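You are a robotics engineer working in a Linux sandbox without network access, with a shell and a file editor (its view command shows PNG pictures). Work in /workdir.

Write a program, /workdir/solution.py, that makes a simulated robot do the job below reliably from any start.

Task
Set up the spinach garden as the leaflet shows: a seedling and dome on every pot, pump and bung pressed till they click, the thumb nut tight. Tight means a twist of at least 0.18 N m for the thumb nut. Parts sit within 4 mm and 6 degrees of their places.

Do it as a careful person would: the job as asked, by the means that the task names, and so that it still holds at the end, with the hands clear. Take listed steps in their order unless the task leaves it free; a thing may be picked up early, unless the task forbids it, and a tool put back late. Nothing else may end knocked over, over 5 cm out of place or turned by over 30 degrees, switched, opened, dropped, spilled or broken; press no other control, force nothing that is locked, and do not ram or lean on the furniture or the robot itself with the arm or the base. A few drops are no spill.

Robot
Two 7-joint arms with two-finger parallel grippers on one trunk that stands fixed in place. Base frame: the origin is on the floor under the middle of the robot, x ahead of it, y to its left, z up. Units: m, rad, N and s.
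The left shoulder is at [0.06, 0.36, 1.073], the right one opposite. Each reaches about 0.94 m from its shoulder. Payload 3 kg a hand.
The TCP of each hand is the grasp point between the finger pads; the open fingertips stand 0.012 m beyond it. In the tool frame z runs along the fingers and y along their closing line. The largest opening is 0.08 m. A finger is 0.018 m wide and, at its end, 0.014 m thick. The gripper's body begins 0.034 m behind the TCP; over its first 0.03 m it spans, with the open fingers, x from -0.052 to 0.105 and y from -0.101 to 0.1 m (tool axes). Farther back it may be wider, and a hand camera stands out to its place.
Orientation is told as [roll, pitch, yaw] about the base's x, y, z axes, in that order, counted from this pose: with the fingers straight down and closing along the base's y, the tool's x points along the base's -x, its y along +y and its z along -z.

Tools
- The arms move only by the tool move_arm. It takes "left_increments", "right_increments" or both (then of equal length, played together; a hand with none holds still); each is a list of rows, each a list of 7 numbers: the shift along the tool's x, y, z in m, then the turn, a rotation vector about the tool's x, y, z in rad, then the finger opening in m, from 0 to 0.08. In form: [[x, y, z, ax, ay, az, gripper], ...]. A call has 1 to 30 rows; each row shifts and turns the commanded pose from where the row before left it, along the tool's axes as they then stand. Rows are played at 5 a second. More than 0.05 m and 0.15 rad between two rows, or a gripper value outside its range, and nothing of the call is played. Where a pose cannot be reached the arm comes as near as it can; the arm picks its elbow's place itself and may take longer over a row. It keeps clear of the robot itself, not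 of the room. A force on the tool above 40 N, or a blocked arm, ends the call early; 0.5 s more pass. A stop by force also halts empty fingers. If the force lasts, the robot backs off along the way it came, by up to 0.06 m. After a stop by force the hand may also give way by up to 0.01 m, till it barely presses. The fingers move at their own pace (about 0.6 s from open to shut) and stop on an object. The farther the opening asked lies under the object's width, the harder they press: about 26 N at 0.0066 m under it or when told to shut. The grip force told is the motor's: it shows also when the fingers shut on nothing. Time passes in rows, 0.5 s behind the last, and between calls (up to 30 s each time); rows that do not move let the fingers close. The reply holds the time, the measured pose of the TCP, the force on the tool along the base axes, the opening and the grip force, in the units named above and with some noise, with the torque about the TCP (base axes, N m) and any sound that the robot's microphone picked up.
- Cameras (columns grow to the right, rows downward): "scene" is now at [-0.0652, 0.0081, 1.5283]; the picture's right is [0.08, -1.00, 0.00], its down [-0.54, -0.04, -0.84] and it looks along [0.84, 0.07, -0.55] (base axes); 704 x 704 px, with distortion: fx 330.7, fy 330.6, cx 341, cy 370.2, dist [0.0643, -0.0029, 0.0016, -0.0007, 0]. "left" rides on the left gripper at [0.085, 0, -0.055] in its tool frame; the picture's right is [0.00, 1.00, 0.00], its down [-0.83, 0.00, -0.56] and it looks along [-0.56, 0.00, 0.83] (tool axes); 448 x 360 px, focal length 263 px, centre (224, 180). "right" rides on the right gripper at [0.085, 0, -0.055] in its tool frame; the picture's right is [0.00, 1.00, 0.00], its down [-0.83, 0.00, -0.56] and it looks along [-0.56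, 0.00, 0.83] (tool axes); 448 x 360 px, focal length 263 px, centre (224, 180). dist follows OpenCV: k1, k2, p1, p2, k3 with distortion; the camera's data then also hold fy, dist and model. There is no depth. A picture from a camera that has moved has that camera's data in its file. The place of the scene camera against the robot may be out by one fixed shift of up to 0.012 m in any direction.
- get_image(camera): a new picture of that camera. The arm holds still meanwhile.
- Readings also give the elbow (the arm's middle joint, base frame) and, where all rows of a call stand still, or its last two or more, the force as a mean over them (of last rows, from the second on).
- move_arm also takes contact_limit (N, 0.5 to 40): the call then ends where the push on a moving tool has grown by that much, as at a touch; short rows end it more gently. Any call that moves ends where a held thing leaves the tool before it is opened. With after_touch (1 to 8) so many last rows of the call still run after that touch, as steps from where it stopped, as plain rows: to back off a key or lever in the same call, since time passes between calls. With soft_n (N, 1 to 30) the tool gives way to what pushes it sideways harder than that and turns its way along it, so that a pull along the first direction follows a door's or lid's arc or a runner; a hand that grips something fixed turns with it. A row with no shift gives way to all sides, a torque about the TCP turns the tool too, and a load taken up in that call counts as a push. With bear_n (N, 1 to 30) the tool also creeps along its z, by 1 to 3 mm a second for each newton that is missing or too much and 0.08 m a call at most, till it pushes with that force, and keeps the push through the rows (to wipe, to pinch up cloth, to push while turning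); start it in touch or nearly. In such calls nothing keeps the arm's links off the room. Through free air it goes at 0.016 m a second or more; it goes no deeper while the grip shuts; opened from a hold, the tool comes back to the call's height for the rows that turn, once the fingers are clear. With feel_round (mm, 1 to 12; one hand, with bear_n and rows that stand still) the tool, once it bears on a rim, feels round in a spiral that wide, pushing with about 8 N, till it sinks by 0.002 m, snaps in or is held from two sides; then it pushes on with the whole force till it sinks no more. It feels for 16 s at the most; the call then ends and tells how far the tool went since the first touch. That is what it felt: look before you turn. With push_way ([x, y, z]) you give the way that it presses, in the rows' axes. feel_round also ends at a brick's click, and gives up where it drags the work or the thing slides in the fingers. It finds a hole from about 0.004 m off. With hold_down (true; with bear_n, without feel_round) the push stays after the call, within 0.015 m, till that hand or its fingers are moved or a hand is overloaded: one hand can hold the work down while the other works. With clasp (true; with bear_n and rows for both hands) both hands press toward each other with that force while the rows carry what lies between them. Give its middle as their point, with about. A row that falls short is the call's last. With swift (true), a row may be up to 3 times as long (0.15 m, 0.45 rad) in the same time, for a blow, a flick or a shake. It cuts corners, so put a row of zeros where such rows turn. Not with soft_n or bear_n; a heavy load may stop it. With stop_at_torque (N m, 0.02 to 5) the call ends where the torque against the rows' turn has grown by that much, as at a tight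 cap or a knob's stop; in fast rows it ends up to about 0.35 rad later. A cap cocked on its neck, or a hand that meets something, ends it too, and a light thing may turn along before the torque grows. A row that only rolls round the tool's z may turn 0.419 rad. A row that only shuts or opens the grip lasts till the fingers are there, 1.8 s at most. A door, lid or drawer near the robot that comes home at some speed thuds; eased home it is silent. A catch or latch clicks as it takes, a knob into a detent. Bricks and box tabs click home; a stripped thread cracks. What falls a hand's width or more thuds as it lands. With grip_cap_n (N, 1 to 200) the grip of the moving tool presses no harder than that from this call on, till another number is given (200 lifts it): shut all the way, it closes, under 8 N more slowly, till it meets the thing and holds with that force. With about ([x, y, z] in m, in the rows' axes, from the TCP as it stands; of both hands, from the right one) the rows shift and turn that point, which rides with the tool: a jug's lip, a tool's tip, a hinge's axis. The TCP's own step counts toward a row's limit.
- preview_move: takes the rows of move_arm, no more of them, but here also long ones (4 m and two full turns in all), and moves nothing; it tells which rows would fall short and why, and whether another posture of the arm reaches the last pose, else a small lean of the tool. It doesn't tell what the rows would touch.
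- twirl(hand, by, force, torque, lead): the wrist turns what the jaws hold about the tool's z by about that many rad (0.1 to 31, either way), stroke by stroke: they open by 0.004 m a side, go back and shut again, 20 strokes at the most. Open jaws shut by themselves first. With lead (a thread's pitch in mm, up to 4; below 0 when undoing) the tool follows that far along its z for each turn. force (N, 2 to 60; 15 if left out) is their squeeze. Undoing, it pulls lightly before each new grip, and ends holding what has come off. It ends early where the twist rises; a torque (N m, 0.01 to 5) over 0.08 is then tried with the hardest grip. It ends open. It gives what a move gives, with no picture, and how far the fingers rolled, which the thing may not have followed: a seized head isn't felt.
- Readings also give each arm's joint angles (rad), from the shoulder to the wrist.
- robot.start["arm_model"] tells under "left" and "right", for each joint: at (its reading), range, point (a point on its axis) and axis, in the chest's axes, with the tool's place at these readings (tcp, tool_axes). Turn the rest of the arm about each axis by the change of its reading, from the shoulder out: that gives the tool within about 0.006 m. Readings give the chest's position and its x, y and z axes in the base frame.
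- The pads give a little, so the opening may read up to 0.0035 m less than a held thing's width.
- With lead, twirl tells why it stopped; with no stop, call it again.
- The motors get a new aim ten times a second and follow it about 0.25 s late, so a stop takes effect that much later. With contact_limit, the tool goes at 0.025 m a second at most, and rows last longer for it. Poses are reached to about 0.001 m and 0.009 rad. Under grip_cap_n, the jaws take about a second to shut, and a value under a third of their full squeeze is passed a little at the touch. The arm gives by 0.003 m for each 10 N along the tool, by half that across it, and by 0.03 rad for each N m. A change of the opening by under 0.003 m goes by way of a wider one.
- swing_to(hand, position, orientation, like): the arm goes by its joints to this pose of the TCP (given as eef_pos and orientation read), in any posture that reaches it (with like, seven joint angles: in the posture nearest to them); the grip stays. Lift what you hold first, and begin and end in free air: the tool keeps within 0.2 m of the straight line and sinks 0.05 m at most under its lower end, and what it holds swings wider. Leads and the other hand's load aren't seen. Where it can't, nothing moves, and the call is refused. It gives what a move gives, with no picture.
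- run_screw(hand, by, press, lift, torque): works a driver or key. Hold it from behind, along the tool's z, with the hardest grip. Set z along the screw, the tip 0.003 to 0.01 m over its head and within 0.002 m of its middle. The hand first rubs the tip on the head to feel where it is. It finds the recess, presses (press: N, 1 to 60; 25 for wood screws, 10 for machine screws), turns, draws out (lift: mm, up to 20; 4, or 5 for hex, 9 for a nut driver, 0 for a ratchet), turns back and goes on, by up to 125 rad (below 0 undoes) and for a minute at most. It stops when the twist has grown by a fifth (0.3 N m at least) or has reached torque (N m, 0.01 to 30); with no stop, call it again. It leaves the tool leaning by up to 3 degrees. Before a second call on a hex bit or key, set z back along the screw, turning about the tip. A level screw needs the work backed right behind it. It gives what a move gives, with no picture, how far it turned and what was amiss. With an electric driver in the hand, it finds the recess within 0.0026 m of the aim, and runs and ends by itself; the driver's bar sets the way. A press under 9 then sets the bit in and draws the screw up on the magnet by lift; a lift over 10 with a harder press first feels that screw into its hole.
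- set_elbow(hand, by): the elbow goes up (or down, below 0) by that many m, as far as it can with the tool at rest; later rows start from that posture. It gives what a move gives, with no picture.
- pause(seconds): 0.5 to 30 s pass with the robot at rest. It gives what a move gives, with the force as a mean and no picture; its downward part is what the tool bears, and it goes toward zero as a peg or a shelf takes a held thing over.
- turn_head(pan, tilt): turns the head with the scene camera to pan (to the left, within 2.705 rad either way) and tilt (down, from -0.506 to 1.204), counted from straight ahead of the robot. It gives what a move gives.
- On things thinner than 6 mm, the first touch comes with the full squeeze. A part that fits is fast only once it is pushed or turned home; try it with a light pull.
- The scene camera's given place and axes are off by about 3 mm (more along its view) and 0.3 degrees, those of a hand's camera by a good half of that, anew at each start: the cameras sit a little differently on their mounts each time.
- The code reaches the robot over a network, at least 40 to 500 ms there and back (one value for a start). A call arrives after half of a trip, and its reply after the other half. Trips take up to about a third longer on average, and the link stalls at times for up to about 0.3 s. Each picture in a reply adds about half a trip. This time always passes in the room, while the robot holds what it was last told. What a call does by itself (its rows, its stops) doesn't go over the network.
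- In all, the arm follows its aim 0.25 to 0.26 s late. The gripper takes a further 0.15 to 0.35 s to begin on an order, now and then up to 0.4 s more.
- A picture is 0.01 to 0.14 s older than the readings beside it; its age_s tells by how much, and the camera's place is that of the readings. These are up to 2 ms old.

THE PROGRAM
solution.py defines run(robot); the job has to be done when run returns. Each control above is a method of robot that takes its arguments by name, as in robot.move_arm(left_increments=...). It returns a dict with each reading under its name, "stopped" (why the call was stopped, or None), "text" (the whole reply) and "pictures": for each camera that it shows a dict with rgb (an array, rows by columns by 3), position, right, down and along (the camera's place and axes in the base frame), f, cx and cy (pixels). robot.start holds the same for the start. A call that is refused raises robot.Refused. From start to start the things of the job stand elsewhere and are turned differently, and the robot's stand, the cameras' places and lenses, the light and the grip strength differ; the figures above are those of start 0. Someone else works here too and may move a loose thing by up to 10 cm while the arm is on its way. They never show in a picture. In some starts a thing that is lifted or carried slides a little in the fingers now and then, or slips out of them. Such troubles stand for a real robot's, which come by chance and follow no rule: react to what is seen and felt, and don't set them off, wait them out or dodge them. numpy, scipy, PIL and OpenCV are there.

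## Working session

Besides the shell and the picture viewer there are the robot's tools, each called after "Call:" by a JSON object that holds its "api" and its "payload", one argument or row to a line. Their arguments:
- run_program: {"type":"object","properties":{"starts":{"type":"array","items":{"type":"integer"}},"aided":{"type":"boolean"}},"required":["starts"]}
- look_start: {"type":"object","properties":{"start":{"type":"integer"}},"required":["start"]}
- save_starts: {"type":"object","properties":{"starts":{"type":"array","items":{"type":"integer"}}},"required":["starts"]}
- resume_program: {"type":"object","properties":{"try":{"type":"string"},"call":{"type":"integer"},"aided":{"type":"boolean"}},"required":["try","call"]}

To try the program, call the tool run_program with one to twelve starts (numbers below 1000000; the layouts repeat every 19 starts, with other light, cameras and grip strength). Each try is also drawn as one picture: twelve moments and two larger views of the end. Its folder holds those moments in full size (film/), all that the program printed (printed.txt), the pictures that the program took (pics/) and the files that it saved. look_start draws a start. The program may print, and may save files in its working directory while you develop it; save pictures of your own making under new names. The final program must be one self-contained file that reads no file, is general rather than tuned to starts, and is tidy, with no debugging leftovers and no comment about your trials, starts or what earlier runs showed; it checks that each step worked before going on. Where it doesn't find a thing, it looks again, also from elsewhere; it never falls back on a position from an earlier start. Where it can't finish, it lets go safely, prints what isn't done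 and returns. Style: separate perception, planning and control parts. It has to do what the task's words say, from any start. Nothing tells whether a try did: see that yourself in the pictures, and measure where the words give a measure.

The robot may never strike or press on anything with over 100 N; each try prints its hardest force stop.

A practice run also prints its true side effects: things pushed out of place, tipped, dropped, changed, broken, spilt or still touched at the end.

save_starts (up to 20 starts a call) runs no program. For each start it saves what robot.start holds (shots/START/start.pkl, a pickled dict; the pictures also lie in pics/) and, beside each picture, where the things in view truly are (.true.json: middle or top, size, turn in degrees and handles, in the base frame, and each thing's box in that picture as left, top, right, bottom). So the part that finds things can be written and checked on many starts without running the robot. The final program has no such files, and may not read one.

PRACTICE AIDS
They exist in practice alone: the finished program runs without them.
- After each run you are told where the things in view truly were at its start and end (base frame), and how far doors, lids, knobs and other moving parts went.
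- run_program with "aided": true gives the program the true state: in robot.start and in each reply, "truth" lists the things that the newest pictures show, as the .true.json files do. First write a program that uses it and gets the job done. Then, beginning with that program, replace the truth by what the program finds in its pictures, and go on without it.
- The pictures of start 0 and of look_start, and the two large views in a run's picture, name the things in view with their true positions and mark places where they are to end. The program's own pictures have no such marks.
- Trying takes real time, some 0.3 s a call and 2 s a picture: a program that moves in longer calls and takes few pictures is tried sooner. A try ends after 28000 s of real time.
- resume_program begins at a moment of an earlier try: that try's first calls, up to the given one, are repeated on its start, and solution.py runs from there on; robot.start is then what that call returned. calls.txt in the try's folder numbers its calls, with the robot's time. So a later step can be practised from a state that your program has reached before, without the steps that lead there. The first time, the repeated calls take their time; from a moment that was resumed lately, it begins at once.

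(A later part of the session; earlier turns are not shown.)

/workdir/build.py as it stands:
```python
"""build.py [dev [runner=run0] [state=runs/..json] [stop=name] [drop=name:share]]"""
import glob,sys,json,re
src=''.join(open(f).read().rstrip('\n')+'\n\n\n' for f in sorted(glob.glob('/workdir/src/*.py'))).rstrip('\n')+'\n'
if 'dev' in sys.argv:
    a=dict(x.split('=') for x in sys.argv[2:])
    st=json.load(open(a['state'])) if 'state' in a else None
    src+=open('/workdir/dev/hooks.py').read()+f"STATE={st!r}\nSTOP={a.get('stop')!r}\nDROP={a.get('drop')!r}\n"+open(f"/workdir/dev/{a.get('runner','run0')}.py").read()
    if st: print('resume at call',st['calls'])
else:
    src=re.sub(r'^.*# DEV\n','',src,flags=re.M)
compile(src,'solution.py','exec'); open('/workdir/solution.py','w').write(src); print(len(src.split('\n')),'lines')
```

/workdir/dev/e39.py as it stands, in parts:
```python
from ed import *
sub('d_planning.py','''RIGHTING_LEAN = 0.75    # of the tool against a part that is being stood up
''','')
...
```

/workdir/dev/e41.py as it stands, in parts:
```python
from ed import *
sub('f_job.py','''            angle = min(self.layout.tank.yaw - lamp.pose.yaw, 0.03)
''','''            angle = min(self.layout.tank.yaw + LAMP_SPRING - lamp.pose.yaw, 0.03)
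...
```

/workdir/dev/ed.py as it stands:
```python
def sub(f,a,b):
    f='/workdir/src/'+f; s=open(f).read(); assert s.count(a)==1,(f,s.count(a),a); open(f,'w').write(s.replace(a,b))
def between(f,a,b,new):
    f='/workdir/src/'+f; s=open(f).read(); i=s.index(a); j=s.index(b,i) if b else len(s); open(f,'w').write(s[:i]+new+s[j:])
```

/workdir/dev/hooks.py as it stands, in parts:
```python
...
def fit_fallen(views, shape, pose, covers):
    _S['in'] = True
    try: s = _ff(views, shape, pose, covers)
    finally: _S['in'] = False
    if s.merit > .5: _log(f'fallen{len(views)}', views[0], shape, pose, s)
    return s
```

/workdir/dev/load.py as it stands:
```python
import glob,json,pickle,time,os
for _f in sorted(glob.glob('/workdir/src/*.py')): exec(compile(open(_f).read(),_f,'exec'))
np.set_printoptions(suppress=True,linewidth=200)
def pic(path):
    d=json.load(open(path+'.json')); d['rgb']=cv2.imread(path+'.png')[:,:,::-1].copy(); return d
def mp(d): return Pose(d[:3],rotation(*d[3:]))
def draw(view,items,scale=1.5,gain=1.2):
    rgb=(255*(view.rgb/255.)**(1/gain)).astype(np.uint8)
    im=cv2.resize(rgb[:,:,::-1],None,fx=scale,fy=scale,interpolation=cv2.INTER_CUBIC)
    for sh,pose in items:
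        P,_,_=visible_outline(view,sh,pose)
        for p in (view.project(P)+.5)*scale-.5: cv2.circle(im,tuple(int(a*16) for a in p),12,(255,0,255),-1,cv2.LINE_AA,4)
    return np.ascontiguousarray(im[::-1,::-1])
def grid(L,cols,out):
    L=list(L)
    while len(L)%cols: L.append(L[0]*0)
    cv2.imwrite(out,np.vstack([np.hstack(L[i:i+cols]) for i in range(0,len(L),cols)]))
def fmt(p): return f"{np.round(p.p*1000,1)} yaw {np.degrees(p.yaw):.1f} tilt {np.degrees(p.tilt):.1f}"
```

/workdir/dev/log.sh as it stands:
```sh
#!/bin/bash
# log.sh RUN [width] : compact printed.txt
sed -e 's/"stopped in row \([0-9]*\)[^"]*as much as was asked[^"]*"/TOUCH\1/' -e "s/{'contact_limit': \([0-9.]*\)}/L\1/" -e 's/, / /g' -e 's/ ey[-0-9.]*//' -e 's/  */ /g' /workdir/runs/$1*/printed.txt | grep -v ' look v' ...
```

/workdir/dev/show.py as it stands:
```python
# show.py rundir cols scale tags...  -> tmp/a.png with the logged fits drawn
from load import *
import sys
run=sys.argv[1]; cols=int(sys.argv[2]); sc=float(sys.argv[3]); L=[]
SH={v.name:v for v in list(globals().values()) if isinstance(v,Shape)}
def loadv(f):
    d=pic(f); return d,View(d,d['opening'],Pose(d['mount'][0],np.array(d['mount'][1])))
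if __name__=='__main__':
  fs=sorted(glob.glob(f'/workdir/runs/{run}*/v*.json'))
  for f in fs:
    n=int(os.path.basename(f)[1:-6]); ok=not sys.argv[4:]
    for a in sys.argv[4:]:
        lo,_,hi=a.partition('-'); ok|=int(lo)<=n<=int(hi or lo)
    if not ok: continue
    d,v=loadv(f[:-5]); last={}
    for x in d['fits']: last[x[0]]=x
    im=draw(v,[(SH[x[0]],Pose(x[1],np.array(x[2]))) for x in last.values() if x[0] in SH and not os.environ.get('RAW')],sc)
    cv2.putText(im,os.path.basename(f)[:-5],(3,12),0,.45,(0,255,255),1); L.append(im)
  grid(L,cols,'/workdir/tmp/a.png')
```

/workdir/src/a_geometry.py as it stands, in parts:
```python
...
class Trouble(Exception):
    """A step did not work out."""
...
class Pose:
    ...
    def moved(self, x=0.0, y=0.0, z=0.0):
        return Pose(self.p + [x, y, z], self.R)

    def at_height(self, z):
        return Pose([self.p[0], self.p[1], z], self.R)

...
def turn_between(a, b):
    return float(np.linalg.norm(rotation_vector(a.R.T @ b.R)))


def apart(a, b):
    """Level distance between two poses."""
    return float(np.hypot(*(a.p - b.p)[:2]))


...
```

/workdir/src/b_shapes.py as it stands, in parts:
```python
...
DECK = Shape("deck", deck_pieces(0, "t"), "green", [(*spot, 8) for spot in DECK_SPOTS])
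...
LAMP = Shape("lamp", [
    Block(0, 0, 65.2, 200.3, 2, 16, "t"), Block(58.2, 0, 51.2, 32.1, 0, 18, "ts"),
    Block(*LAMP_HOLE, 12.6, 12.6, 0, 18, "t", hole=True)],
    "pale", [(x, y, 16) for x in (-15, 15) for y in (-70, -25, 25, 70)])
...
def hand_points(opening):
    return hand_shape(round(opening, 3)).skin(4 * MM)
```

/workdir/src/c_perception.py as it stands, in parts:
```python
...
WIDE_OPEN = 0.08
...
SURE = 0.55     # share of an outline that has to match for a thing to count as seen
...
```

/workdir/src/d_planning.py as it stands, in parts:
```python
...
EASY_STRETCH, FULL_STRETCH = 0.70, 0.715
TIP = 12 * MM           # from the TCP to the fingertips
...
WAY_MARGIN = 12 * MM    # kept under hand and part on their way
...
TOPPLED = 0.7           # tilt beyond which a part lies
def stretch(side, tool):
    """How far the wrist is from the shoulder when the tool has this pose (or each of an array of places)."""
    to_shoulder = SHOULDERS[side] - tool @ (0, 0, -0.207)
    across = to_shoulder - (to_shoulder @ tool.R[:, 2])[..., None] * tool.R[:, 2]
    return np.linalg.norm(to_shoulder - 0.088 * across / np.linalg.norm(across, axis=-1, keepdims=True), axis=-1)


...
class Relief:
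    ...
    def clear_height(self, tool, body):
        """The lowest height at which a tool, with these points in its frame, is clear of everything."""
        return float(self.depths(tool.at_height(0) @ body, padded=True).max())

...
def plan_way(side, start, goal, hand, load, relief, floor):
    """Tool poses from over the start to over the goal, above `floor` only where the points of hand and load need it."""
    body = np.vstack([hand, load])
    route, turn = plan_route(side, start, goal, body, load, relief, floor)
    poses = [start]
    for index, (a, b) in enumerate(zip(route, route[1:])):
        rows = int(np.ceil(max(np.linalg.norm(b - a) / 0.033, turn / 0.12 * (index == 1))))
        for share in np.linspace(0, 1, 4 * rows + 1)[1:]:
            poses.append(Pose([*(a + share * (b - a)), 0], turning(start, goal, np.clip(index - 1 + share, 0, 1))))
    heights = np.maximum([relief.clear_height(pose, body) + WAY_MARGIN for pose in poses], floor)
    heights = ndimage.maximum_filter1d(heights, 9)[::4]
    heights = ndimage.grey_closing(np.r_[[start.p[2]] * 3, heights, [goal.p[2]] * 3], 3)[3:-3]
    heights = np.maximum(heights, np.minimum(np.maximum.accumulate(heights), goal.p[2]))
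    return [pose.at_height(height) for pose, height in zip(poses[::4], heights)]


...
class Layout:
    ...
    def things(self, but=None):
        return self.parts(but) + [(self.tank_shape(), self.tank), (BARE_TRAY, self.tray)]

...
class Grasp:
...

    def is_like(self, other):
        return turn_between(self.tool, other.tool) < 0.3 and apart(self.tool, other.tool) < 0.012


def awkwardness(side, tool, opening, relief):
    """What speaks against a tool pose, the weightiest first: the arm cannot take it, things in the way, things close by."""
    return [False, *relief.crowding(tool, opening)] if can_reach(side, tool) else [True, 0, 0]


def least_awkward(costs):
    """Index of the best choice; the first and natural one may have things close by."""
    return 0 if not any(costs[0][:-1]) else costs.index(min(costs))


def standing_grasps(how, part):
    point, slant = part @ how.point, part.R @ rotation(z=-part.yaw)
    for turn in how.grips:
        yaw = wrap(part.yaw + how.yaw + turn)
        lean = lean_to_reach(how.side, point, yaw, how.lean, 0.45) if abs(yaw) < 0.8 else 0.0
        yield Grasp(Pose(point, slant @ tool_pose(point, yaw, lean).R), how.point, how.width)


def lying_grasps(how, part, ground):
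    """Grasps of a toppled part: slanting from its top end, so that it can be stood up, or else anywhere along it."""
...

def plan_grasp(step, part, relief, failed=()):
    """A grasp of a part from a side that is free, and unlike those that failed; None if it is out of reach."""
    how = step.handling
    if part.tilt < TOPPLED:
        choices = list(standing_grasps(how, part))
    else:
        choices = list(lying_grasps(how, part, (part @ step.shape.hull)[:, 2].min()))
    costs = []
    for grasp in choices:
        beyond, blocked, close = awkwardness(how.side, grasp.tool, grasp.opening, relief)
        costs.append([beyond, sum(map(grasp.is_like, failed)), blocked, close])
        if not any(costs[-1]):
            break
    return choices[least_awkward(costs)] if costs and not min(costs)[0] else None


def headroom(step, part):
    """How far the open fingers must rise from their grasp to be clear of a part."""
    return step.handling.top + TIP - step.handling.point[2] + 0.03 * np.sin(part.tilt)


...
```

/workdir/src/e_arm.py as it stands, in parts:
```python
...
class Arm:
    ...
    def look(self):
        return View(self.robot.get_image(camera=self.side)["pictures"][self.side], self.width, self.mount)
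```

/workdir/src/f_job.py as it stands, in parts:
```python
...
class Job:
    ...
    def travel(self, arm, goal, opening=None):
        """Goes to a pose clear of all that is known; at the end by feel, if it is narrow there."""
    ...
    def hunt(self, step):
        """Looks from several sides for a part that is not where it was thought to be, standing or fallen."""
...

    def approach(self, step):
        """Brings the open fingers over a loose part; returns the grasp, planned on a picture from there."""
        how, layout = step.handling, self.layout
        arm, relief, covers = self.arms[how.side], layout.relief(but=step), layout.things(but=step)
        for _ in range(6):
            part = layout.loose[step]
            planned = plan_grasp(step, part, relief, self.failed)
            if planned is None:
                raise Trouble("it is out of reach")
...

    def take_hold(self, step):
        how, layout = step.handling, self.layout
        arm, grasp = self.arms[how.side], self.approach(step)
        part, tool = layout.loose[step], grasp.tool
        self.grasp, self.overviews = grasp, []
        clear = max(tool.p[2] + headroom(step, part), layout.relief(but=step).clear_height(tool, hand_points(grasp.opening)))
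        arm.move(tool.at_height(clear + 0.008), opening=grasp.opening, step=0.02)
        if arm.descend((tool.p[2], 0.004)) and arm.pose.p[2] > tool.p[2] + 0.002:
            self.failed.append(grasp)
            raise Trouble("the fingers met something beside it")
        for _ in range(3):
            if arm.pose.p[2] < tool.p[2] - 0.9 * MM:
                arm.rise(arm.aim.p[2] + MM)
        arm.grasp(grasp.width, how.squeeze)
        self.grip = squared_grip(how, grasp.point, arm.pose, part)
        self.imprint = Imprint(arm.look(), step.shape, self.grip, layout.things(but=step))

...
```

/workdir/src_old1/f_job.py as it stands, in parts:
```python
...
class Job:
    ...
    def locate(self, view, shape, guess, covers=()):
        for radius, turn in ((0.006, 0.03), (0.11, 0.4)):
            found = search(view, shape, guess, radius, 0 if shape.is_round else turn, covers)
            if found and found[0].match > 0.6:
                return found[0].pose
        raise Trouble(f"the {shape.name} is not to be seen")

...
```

```bash
cd /workdir; dev/log.sh 032 220 | awk '/== seedling 1/{f=1} f' | head -150
```

```text
== seedling 1 (after call 167)
 #168 t311.4 r 8 p[685.6 -163.0 849.8] o[-0.002 0.0 1.522] F[0.15 0.08 -0.5] M[0.0 0.01 0.0] w38.3/0.0 
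 fit seedling: [ 684.3 -167.3 748. ] y-2.8 t0.0 d[ 0.6 -1.1 0. ] m0.71 v0.87
 search r7 0.1s seedling: [ 684.3 -167.4 748. ] y-2.8 t0.0 d[ 0.6 -1.2 0. ] m0.71 v0.87
 #170 t312.5 r 1 p[685.9 -164.2 839.1] o[-0.002 0.0 1.522] F[-0.3 0.1 0.6] M[-0.02 -0.02 0.02] w38.3/0.0 
 #171 t314.9 r 9 L3.0 p[684.7 -166.9 804.0] o[-0.002 0.0 1.522] F[-0.4 0.3 0.3] M[-0.01 0.06 0.04] w38.3/0.1 
 #172 t316.9 r 1 {'grip_cap_n': 12} p[684.6 -166.9 804.0] o[-0.002 0.0 1.522] F[0.02 -0.17 -0.04] M[0.01 0.03 0.04] w22.6/9.8 
 fit seedling: [ 684.3 -167.5 749. ] y-2.8 t0.0 d[-0.1 -0.1 1.2] m0.77 v0.47
 #174 t318.1 r 2 p[684.4 -166.8 818.3] o[-0.002 0.0 1.522] F[-0.2 -0.4 -0.3] M[-0.01 0.01 0.03] w22.6/10.3 
 #175 t320.2 r 6 p[735.1 -119.2 840.1] o[-0.002 0.0 1.522] F[0.19 0.01 0.27] M[-0.02 -0.01 0.01] w37.5/0.1 
TROUBLE seedling 1 DROPPED on purpose
 #176 t321.4 r 2 p[733.9 -118.0 898.4] o[-0.002 0.0 1.522] F[0.8 0.4 0.6] M[-0.01 -0.01 0.01] w37.5/0.1 
 #177 t323.8 r 8 p[684.1 -165.1 847.4] o[-0.002 0.0 1.522] F[0.26 0.03 -0.24] M[-0.02 0.03 0.03] w37.5/0.2 
 TRUE spinach seedling [0.725 -0.108 0.755] 95.0 97
 fit seedling: [ 684.3 -168. 748. ] y-2.8 t0.0 d[-0. -0.7 0. ] m0.32 v0.85
 search seedling 0.007 nothing
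 #179 t329.0 r 20 p[592.0 -142.9 1002.1] o[0.004 0.002 0.002] F[0.04 -0.34 0.12] M[0.01 -0.02 0.01] w79.8/0.1 
 TRUE spinach seedling [0.725 -0.108 0.755] 95.0 97
 search r180 0.3s seedling: [ 776.3 -289.5 747.3] y-2.8 t0.0 d[ 66.6 -146.3 -12.7] m0.60 v0.82
 search r180 6.9s seedling: [737.6 -96.8 757.8] y-141.6 t90.0 d[27.9 46.5 -2.2] m0.77 v0.78
 fallen1 seedling: [ 776.4 -289.5 747.3] y-2.8 t0.0 d[ 0.1 -0. 0. ] m0.60 v0.82
 fallen1 seedling: [ 707. -121.3 739.3] y-2.8 t0.0 d[-5.2 -0.5 -0. ] m0.57 v1.00
 fallen1 seedling: [642.5 -71. 810.7] y-2.7 t5.7 d[ 7.5 5. -5.5] m0.59 v0.98
 fallen1 seedling: [737.7 -96.8 757.8] y-141.7 t90.0 d[ 0.1 -0. 0. ] m0.76 v0.78
 fallen1 seedling: [ 695.2 -132.9 757.8] y42.0 t90.0 d[ 0.1 -0. 0. ] m0.72 v0.75
 fallen1 seedling: [ 670. -297.4 823.8] y134.8 t90.0 d[-0. -0.1 -0. ] m0.60 v1.00
 fallen1 seedling: [ 686.9 -238.7 809.6] y149.1 t94.7 d[ 9. -3.9 -14.2] m0.63 v1.00
 #181 t341.2 r 18 p[708.4 -260.8 1002.8] o[-0.002 0.0 1.573] F[0.02 -0.06 0.1] M[-0.04 -0.05 0.03] w79.8/0.2 
 TRUE spinach seedling [0.725 -0.108 0.755] 95.0 97
 search r180 0.2s seedling: [ 795.3 -314.9 763.3] y-2.8 t0.0 d[ 85.6 -171.7 3.3] m0.70 v1.00
 search r180 7.8s seedling: [740.8 -99. 757.8] y-140.4 t90.0 d[31.1 44.3 -2.2] m0.78 v0.97
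 search r180 5.4s seedling: [ 807.3 -297.9 766.7] y-128.8 t25.8 d[ 97.6 -154.6 6.7] m0.54 v1.00
 search r180 7.9s seedling: [674.3 -21.7 832.9] y-93.8 t57.3 d[-35.4 121.6 72.9] m0.86 v1.00
 fallen2 seedling: [740.9 -95.9 754.7] y-140.8 t92.1 d[ 3.3 0.9 -3.2] m0.78 v0.93
 fallen2 seedling: [ 699.6 -130.1 757.3] y40.8 t95.5 d[ 4.3 2.8 -0.6] m0.82 v1.00
 fallen2 seedling: [ 705.6 -117.6 739.3] y-2.8 t0.0 d[-1.3 3.7 -0. ] m0.53 v1.00
 fallen2 seedling: [ 795.3 -314.9 763.3] y-2.8 t0.0 d[ 0. 0. -0.] m0.57 v1.00
 fallen2 seedling: [740.9 -95.9 754.7] y-140.7 t92.1 d[ 0.1 3.1 -3.1] m0.77 v0.93
 fallen2 seedling: [ 699.4 -130. 757.4] y40.7 t95.6 d[0.3 0. 1.8] m0.82 v1.00
 fallen2 seedling: [ 808.4 -317.7 780.6] y172.0 t22.6 d[-7.5 1.8 13.9] m0.81 v1.00
 fallen2 seedling: [ 809.2 -313.8 780.5] y-168.3 t24.1 d[-7.5 -3.1 13.8] m0.76 v1.00
 #183 t370.7 r 19 p[723.5 -111.0 1002.5] o[-0.003 0.4 0.71] F[0.1 -0.1 -0.4] M[0.01 0.02 0.0] w38.2/0.0 ['right hand out of reach approached as far as the arm can: row 13 (row 13: the arm is stretched; short by 0.005 m a
TROUBLE seedling 1 the right arm did not get where it was sent (out of reach)
 #184 t371.5 r 1 p[721.3 -112.7 1011.5] o[-0.002 0.403 0.71] F[-0.5 0.3 0.8] M[0.01 0.0 -0.02] w38.2/0.0 ['right hand out of reach approached as far as the arm can: row 1 (row 1: the arm is stretched; short by 0.021 m an
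 #185 t373.3 r 16 p[719.8 -112.6 1019.6] o[-0.002 0.402 0.712] F[-0.2 0.6 -0.4] M[0.02 0.0 0.04] w79.4/0.0 ['right hand out of reach approached as far as the arm can: row 1 (row 1: the arm is stretched; short by 0.009 m 
TROUBLE seedling 1 the right arm did not get where it was sent (out of reach)
 #186 t374.1 r 1 p[717.1 -113.9 1028.8] o[-0.002 0.403 0.71] F[-1.1 -0.3 -0.1] M[-0.01 -0.05 0.01] w79.4/0.2 ['right hand out of reach approached as far as the arm can: row 1 (row 1: the arm is stretched; short by 0.021 
 #187 t378.3 r 16 p[676.4 -250.1 1028.5] o[0.0 -0.007 1.571] F[0.11 -0.3 0.05] M[0.03 -0.01 0.0] w79.4/0.0 
 #188 t385.4 r 16 p[742.6 -91.8 835.4] o[0.008 -0.002 0.712] F[0.2 -0.06 -0.53] M[0.0 -0.02 0.02] w39.0/0.1 
 TRUE spinach seedling [0.725 -0.108 0.755] 95.0 97
 fit seedling: [ 699.2 -129.6 757.3] y39.5 t95.5 d[-0.4 0.4 0. ] m0.66 v1.00
 search r7 0.1s seedling: [ 699.2 -129.6 757.3] y39.5 t95.5 d[-0.4 0.4 0. ] m0.66 v1.00
 fallen3 seedling: [ 699.2 -129.7 757.3] y39.8 t95.5 d[-0.3 0.4 0. ] m0.76 v1.00
 #190 t389.1 r 10 p[713.0 -119.5 843.4] o[0.0 0.4 0.695] F[0.07 -0.1 0.33] M[-0.02 0.01 0.03] w38.7/0.0 
 TRUE spinach seedling [0.725 -0.108 0.755] 95.0 97
 fit seedling: [ 699.2 -129.6 757.3] y39.5 t95.5 d[-0.1 0.1 0. ] m0.85 v1.00
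 fallen3 seedling: [ 699.2 -129.7 757.3] y39.8 t95.5 d[-0. 0. 0.] m0.82 v1.00
 #192 t392.3 r 10 p[741.6 -93.1 829.4] o[0.003 0.002 0.697] F[0.01 0.0 -0.41] M[0.0 0.03 0.02] w38.7/0.0 
 TRUE spinach seedling [0.725 -0.108 0.755] 95.0 97
 fit seedling: [ 699.6 -129.7 757.3] y39.6 t95.5 d[ 0.5 -0.1 0. ] m0.69 v1.00
 search r7 0.1s seedling: [ 699.6 -129.7 757.3] y39.6 t95.5 d[ 0.5 -0.1 0. ] m0.69 v1.00
 fallen3 seedling: [ 699.6 -129.8 757.3] y39.9 t95.5 d[ 0.4 -0.2 0. ] m0.79 v1.00
 #194 t396.0 r 10 p[711.8 -118.7 842.3] o[0.0 0.396 0.702] F[-0.18 0.05 0.38] M[0.0 0.04 -0.01] w40.4/2.0 
 TRUE spinach seedling [0.725 -0.108 0.755] 95.0 97
 fit seedling: [ 698.9 -129.8 757.3] y39.9 t95.5 d[-0.7 0. 0. ] m0.86 v1.00
 fallen3 seedling: [ 699.1 -129.8 757.3] y40.1 t95.5 d[-0.5 -0. 0. ] m0.82 v1.00
 #196 t399.0 r 10 p[742.1 -93.7 829.7] o[0.005 -0.004 0.696] F[0.01 -0.15 -0.27] M[-0.01 0.0 0.02] w38.1/0.1 
 TRUE spinach seedling [0.725 -0.108 0.755] 95.0 97
 fit seedling: [ 699.3 -129.7 757.3] y39.6 t95.5 d[0.4 0.1 0. ] m0.70 v1.00
 search r7 0.1s seedling: [ 699.3 -129.7 757.3] y39.6 t95.5 d[0.4 0.1 0. ] m0.70 v1.00
 fallen3 seedling: [ 699.4 -129.8 757.3] y39.9 t95.5 d[ 0.5 -0. 0. ] m0.79 v1.00
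 #198 t402.2 r 10 p[712.4 -118.7 841.7] o[0.004 0.4 0.703] F[-0.24 -0.33 0.14] M[-0.01 -0.02 0.0] w37.6/0.0 
 TRUE spinach seedling [0.725 -0.108 0.755] 95.0 97
 fit seedling: [ 699. -129.9 757.3] y39.6 t95.5 d[-0.4 -0.1 0. ] m0.83 v1.00
 fallen3 seedling: [ 699.1 -129.9 757.3] y39.9 t95.5 d[-0.2 -0.1 0. ] m0.81 v1.00
TROUBLE seedling 1 it could not be found for sure
 #200 t403.7 r 2 p[711.4 -119.5 900.4] o[0.002 0.4 0.703] F[-0.5 0.6 1.1] M[0.04 0.0 -0.01] w37.6/0.0 
 #201 t406.7 r 11 p[742.4 -93.1 830.0] o[0.002 0.002 0.698] F[0.39 -0.1 -0.47] M[-0.02 -0.01 0.01] w37.6/0.0 
 TRUE spinach seedling [0.725 -0.108 0.755] 95.0 97
 fit seedling: [ 699. -129.4 757.3] y39.6 t95.5 d[0. 0.5 0. ] m0.75 v1.00
 search r7 0.1s seedling: [ 699. -129.4 757.3] y39.6 t95.5 d[0. 0.5 0. ] m0.75 v1.00
 fallen3 seedling: [ 699.2 -129.6 757.3] y39.9 t95.5 d[0.2 0.3 0. ] m0.78 v1.00
 #203 t409.9 r 10 p[711.6 -118.7 841.0] o[0.004 0.394 0.697] F[-0.06 -0.01 0.42] M[0.05 0.0 0.01] w37.6/0.0 
 TRUE spinach seedling [0.725 -0.108 0.755] 95.0 97
 fit seedling: [ 698.9 -129.7 757.3] y39.7 t95.5 d[-0.3 -0.1 0. ] m0.81 v1.00
 fallen3 seedling: [ 699.1 -129.8 757.3] y39.9 t95.5 d[-0.1 -0.2 0. ] m0.80 v1.00
 #205 t412.9 r 10 p[741.5 -92.2 830.9] o[0.0 0.004 0.698] F[0.19 0.03 -0.05] M[-0.02 -0.01 -0.03] w37.6/0.0 
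 TRUE spinach seedling [0.725 -0.108 0.755] 95.0 97
 fit seedling: [ 699.5 -129.7 757.3] y39.7 t95.5 d[ 0.5 -0. 0. ] m0.73 v1.00
 search r7 0.1s seedling: [ 699.5 -129.7 757.3] y39.7 t95.5 d[ 0.5 -0. 0. ] m0.73 v1.00
 fallen3 seedling: [ 699.4 -129.8 757.3] y39.9 t95.5 d[ 0.5 -0.1 0. ] m0.79 v1.00
 #207 t416.1 r 10 p[712.3 -118.6 842.1] o[-0.002 0.4 0.696] F[-0.35 0.02 0.18] M[0.0 -0.03 0.01] w37.6/0.0 
 TRUE spinach seedling [0.725 -0.108 0.755] 95.0 97
 fit seedling: [ 699.2 -129.8 757.3] y39.9 t95.5 d[-0.3 0. 0. ] m0.82 v1.00
 fallen3 seedling: [ 699.2 -129.8 757.3] y40.0 t95.5 d[-0.2 -0. 0. ] m0.82 v1.00
 #209 t417.2 r 1 p[712.1 -119.6 837.6] o[-0.002 0.4 0.696] F[-0.3 0.5 0.7] M[0.0 -0.04 -0.01] w37.6/0.1 
 #210 t418.6 r 21 L3.0 p[711.6 -119.5 830.7] o[-0.002 0.4 0.696] F[0.7 0.3 0.3] M[0.0 -0.01 0.0] w37.6/0.1 [TOUCH4]
TROUBLE seedling 1 the fingers met something beside it
 #211 t419.5 r 2 p[708.7 -122.7 898.3] o[-0.003 0.398 0.696] F[0.6 -0.8 -1.3] M[0.02 0.01 0.01] w37.6/0.1 
 #212 t422.5 r 11 p[740.5 -95.9 828.6] o[0.005 0.0 0.7] F[0.26 0.22 -0.47] M[-0.01 0.01 -0.01] w37.6/0.0 
 TRUE spinach seedling [0.725 -0.108 0.755] 95.0 97
 fit seedling: [ 699.3 -129.6 757.3] y39.7 t95.5 d[0. 0.2 0. ] m0.69 v1.00
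 search r7 0.1s seedling: [ 699.3 -129.6 757.3] y39.7 t95.5 d[0. 0.2 0. ] m0.69 v1.00
 #214 t423.6 r 1 p[741.3 -95.8 817.9] o[0.005 0.0 0.7] F[-0.6 -0.7 -0.4] M[0.0 0.01 0.01] w37.6/0.2 
 #215 t425.2 r 17 L3.0 p[742.3 -95.2 807.6] o[0.005 0.002 0.7] F[0.8 0.1 0.3] M[0.0 -0.01 0.01] w37.2/0.1 [TOUCH5]
TROUBLE seedling 1 the fingers met something beside it
 #216 t426.4 r 3 p[741.6 -93.8 899.7] o[0.005 0.0 0.7] F[0.5 -0.8 -0.2] M[-0.01 0.01 0.02] w37.5/0.0 
 #217 t428.7 r 8 p[713.3 -118.1 844.7] o[0.0 -0.302 0.693] F[0.52 -0.16 -0.05] M[0.01 -0.02 0.01] w37.5/0.1 
 TRUE spinach seedling [0.725 -0.108 0.755] 95.0 97
 fit seedling: [ 699.4 -129.8 757.3] y39.9 t95.5 d[ 0.1 -0.2 0. ] m0.72 v1.00
 search r7 0.1s seedling: [ 699.3 -129.8 757.3] y39.9 t95.5 d[ 0.1 -0.2 0. ] m0.75 v1.00
 #219 t430.0 r 1 p[712.3 -119.0 839.6] o[0.0 -0.302 0.693] F[-1.0 -0.4 -0.8] M[-0.01 -0.02 0.02] w37.5/0.1 
 #220 t431.4 r 21 L3.0 p[712.2 -118.9 830.6] o[0.0 -0.302 0.693] F[0.0 -0.6 0.6] M[0.0 -0.02 0.01] w37.5/0.1 [TOUCH4]
TROUBLE seedling 1 the fingers met something beside it
 #221 t432.4 r 2 p[712.0 -119.8 898.0] o[-0.002 -0.302 0.693] F[0.2 0.1 -0.1] M[0.0 0.0 -0.01] w37.5/0.1 
 #222 t434.7 r 8 p[726.5 -107.6 841.0] o[0.0 0.002 0.7] F[0.37 -0.01 -0.67] M[0.05 0.01 0.02] w37.5/0.0 
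 TRUE spinach seedling [0.725 -0.108 0.755] 95.0 97
 fit seedling: [ 699.4 -129.2 757.3] y39.5 t95.5 d[0.1 0.6 0. ] m0.73 v1.00
 search r7 0.1s seedling: [ 699.4 -129.2 757.3] y39.5 t95.5 d[0.1 0.6 0. ] m0.73 v1.00
 #224 t435.8 r 1 p[726.7 -106.3 836.6] o[0.0 0.002 0.691] F[-0.9 0.0 -0.5] M[0.01 0.01 0.01] w37.5/0.1 
 #225 t437.2 r 21 L3.0 p[726.6 -106.8 828.3] o[0.002 0.002 0.691] F[0.4 -0.6 -0.1] M[-0.02 0.02 0.0] w37.5/0.0 [TOUCH4]
TROUBLE seedling 1 the fingers met something beside it
FAILED t or Trouble("no grip of it suits its place")
 File "solution.py" line 1635 in complete
 if self.fit_part(step):
 ~~~~~~~~~~~~~^^^^^^
 File "solution.py" line 1579 in fit_part
 self.take_hold(step)
 ~~~~~~~~~~~~~~^^^^^^
 File "solution.py" line 1385 in take_hold
 raise Trouble("the fingers met something beside it")
<run_path>.Trouble: the fingers met something beside it

 TRUE spinach seedling [0.725 -0.108 0.755] 95.0 97
 TRUE spinach seedling [0.725 -0.108 0.755] 95.0 97
 TRUE spinach seedling [0.725 -0.108 0.755] 95.0 97
 #228 t438.5 l 1 {'grip_cap_n': 200} p[632.2 402.9 989.3] o[0.0 0.0 -0.004] F[0.23 -0.32 -0.24] M[0.01 0.02 -0.02] w79.8/0.1 
 #229 t439.5 l 2 p[631.9 403.2 1030.6] o[0.0 0.0 -0.004] F[-0.7 -0.9 -0.1] M[0.0 -0.02 0.0] w79.8/0.2 
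 #230 t440.7 r 1 {'grip_cap_n': 200} p[726.7 -106.7 828.3] o[0.0 0.002 0.691] F[-0.1 0.02 0.15] M[0.0 0.03 -0.02] w52.4/0.1 
 #231 t443.1 r 8 p[727.5 -106.6 980.5] o[0.0 0.002 0.691] F[0.4 -0.4 0.1] M[0.02 -0.01 -0.01] w52.4/0.1 
Stopped at the seedling 1: the fingers met something beside it.
Not done: seedling 1 seedling 2 seedling 3 seedling 4 dome 1 dome 2 dome 3 dome 4 post lamp thumb nut
============================================================================================================================================================================================================================
pot 1 DROPPED on purpose #85; pot 3 DROPPED on purpose #131; seedling 1 DROPPED on purpose #175; seedling 1 the right arm did not get where it was sent (out of reach) #183; seedling 1 the right arm did not get where it w
```

```bash
cd /workdir/dev; ls ../runs/032_start104/*.png | xargs -n1 basename | tr '\n' ' '
```

```text
film.png v079r.png v083r.png v088r.png v090r.png v092r.png v094r.png v098r.png v101r.png v106r.png v108r.png v111r.png v115r.png v118r.png v123r.png v125r.png v129r.png v134r.png v136r.png v138r.png v142r.png v145r.png v150r.png v152r.png v155r.png v159r.png v162r.png v167r.png v169r.png v173r.png v178r.png v180r.png v182r.png v189r.png v191r.png v193r.png v195r.png v197r.png v199r.png v202r.png v204r.png v206r.png v208r.png v213r.png v218r.png v223r.png v226l.png v227r.png 
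```

```bash
cd /workdir/dev; python3 show.py 032 3 1.4 180 182 189 191 208 223
```

```text
(no output)
```

View /workdir/tmp/a.png

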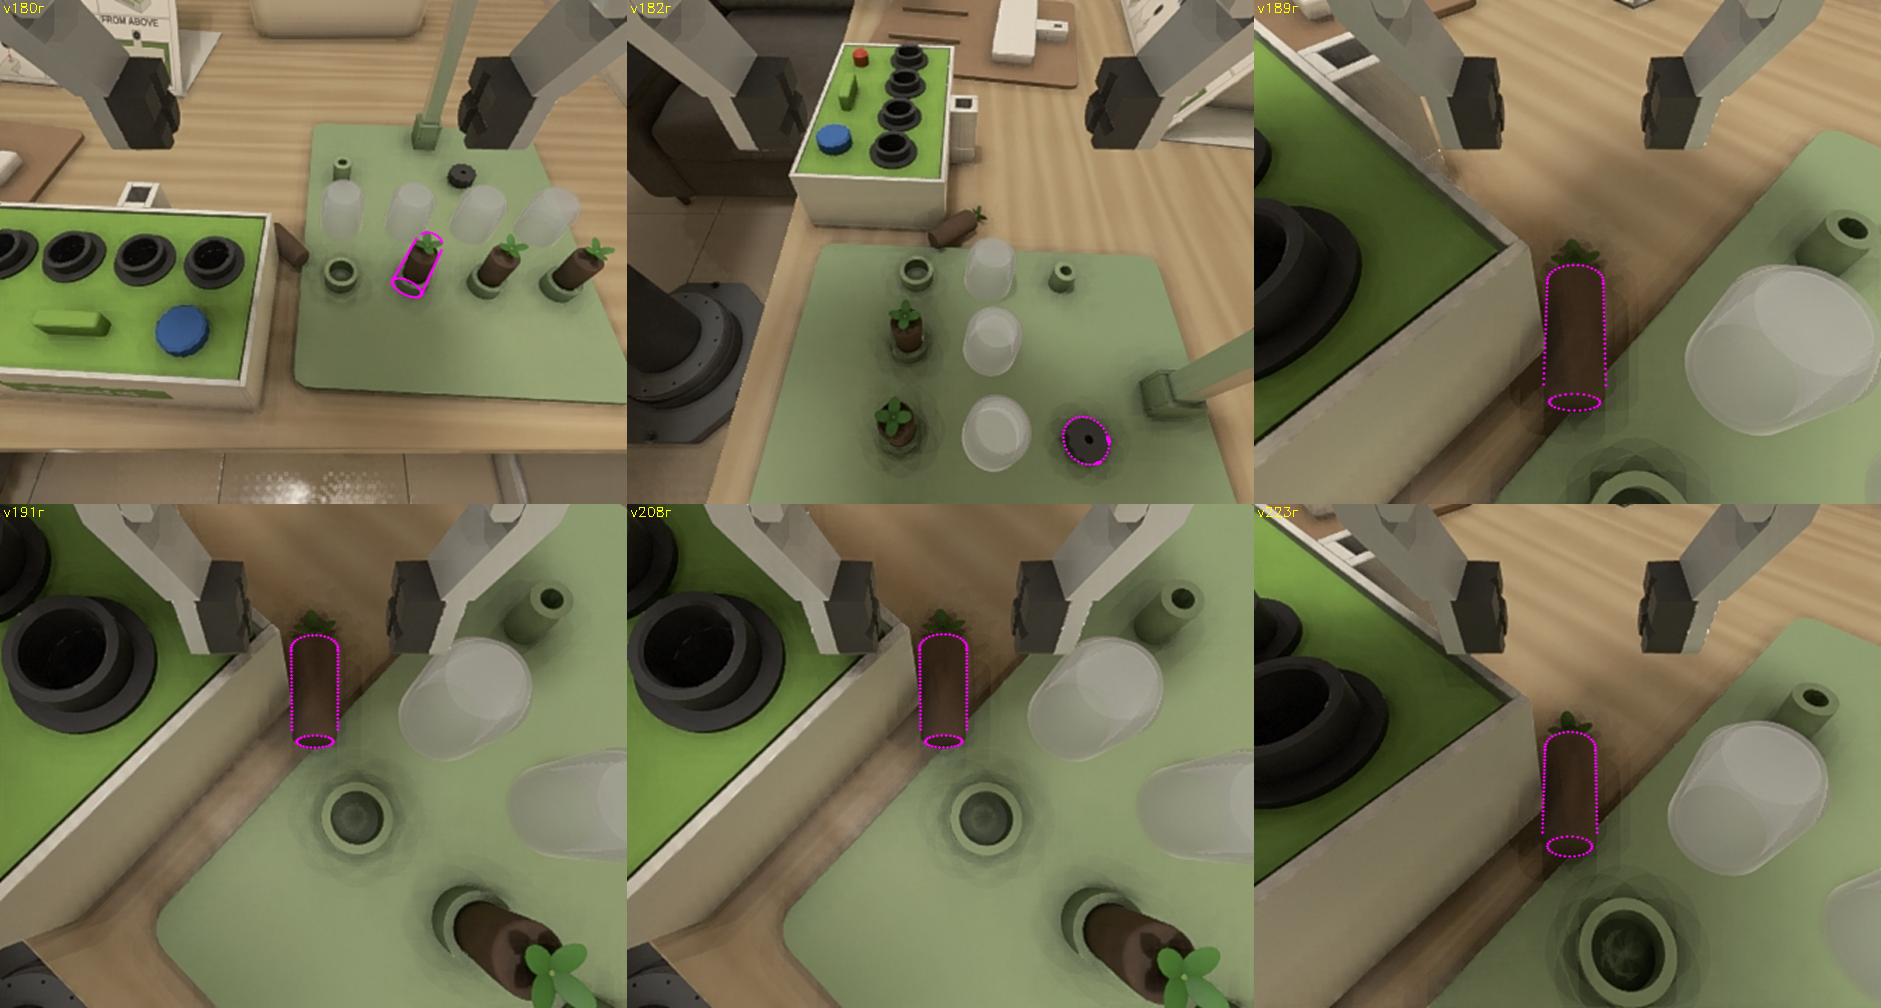

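```bash
cd /workdir/dev; cat > e42.py <<'EOF'
from ed import *
sub('d_planning.py','''    heights = np.maximum([relief.clear_height(pose, body) + WAY_MARGIN for pose in poses], floor)
''','''    floors = [floor if stretch(side, pose.at_height(floor)) < EASY_STRETCH else min(floor, goal.p[2]) for pose in poses]
    heights = np.maximum([relief.clear_height(pose, body) + WAY_MARGIN for pose in poses], floors)
''')
between('f_job.py','    def approach(self, step):','    def take_hold(self, step):','''    def hover(self, step, grasp, relief):
        """Brings the open fingers over a grasp."""
        how = step.handling
        opening = WIDE_OPEN if step.shape in (DECK, LAMP) else grasp.opening
        tool = grasp.tool.moved(z=max(headroom(step, self.layout.loose[step]), 0.045 + TIP - how.point[2]) + 0.02)
        tool = tool.at_height(max(tool.p[2], relief.clear_height(tool, hand_points(opening)) + WAY_MARGIN))
        try:
            self.travel(self.arms[how.side], tool, opening)
        except Trouble:
            self.failed.append(grasp)
            raise

    def approach(self, step):
        """Brings the open fingers over a loose part; returns the grasp, planned on a picture from there."""
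        layout, arm = self.layout, self.arms[step.handling.side]
        relief, covers, planned = layout.relief(but=step), layout.things(but=step), None
        for _ in range(6):
            part = layout.loose[step]
            planned = plan_grasp(step, part, relief, self.failed, planned)
            if planned is None:
                raise Trouble("it is out of reach")
            self.hover(step, planned, relief)
            view = arm.look()
            seen = locate(view, step.shape, part, covers)
            if self.overviews:
                freely = fit_fallen([view, *self.overviews], step.shape, part, covers)
                seen = seen if seen.match > max(freely.match, 0.8) or seen.match < 0.35 else freely
            if seen.match < SURE:
                self.hunt(step)
                continue
            layout.loose[step] = seen.pose
            grasp = plan_grasp(step, seen.pose, relief, self.failed, planned)
            if grasp and grasp.is_like(planned, 0.15):
                return grasp
        raise Trouble("it could not be found for sure")

''')
sub('d_planning.py','''    def is_like(self, other):
        return turn_between(self.tool, other.tool) < 0.3 and apart(self.tool, other.tool) < 0.012
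''','''    def is_like(self, other, turn=0.3):
        return turn_between(self.tool, other.tool) < turn and apart(self.tool, other.tool) < 0.012
''')
between('d_planning.py','def plan_grasp(','def headroom(','''def plan_grasp(step, part, relief, failed=(), planned=None):
    """A grasp of a part from a side that is free, and unlike those that failed; None if it is out of reach.

    One that was planned before is kept unless another is much better.
    """
    how = step.handling
    if part.tilt < TOPPLED:
        choices = list(standing_grasps(how, part))
    else:
        choices = list(lying_grasps(how, part, (part @ step.shape.hull)[:, 2].min()))
    costs = []
    for grasp in choices:
        beyond, blocked, close = awkwardness(how.side, grasp.tool, grasp.opening, relief)
        weight = 0.5 if planned and grasp.is_like(planned, 0.1) else 1
        costs.append([beyond, sum(map(grasp.is_like, failed)), int(weight * blocked), int(weight * close)])
        if not any(costs[-1]):
            break
    return choices[least_awkward(costs)] if costs and not min(costs)[0] else None


''')
EOF
python3 e42.py; cd ..; python3 build.py dev
```

```text
1846 lines
```

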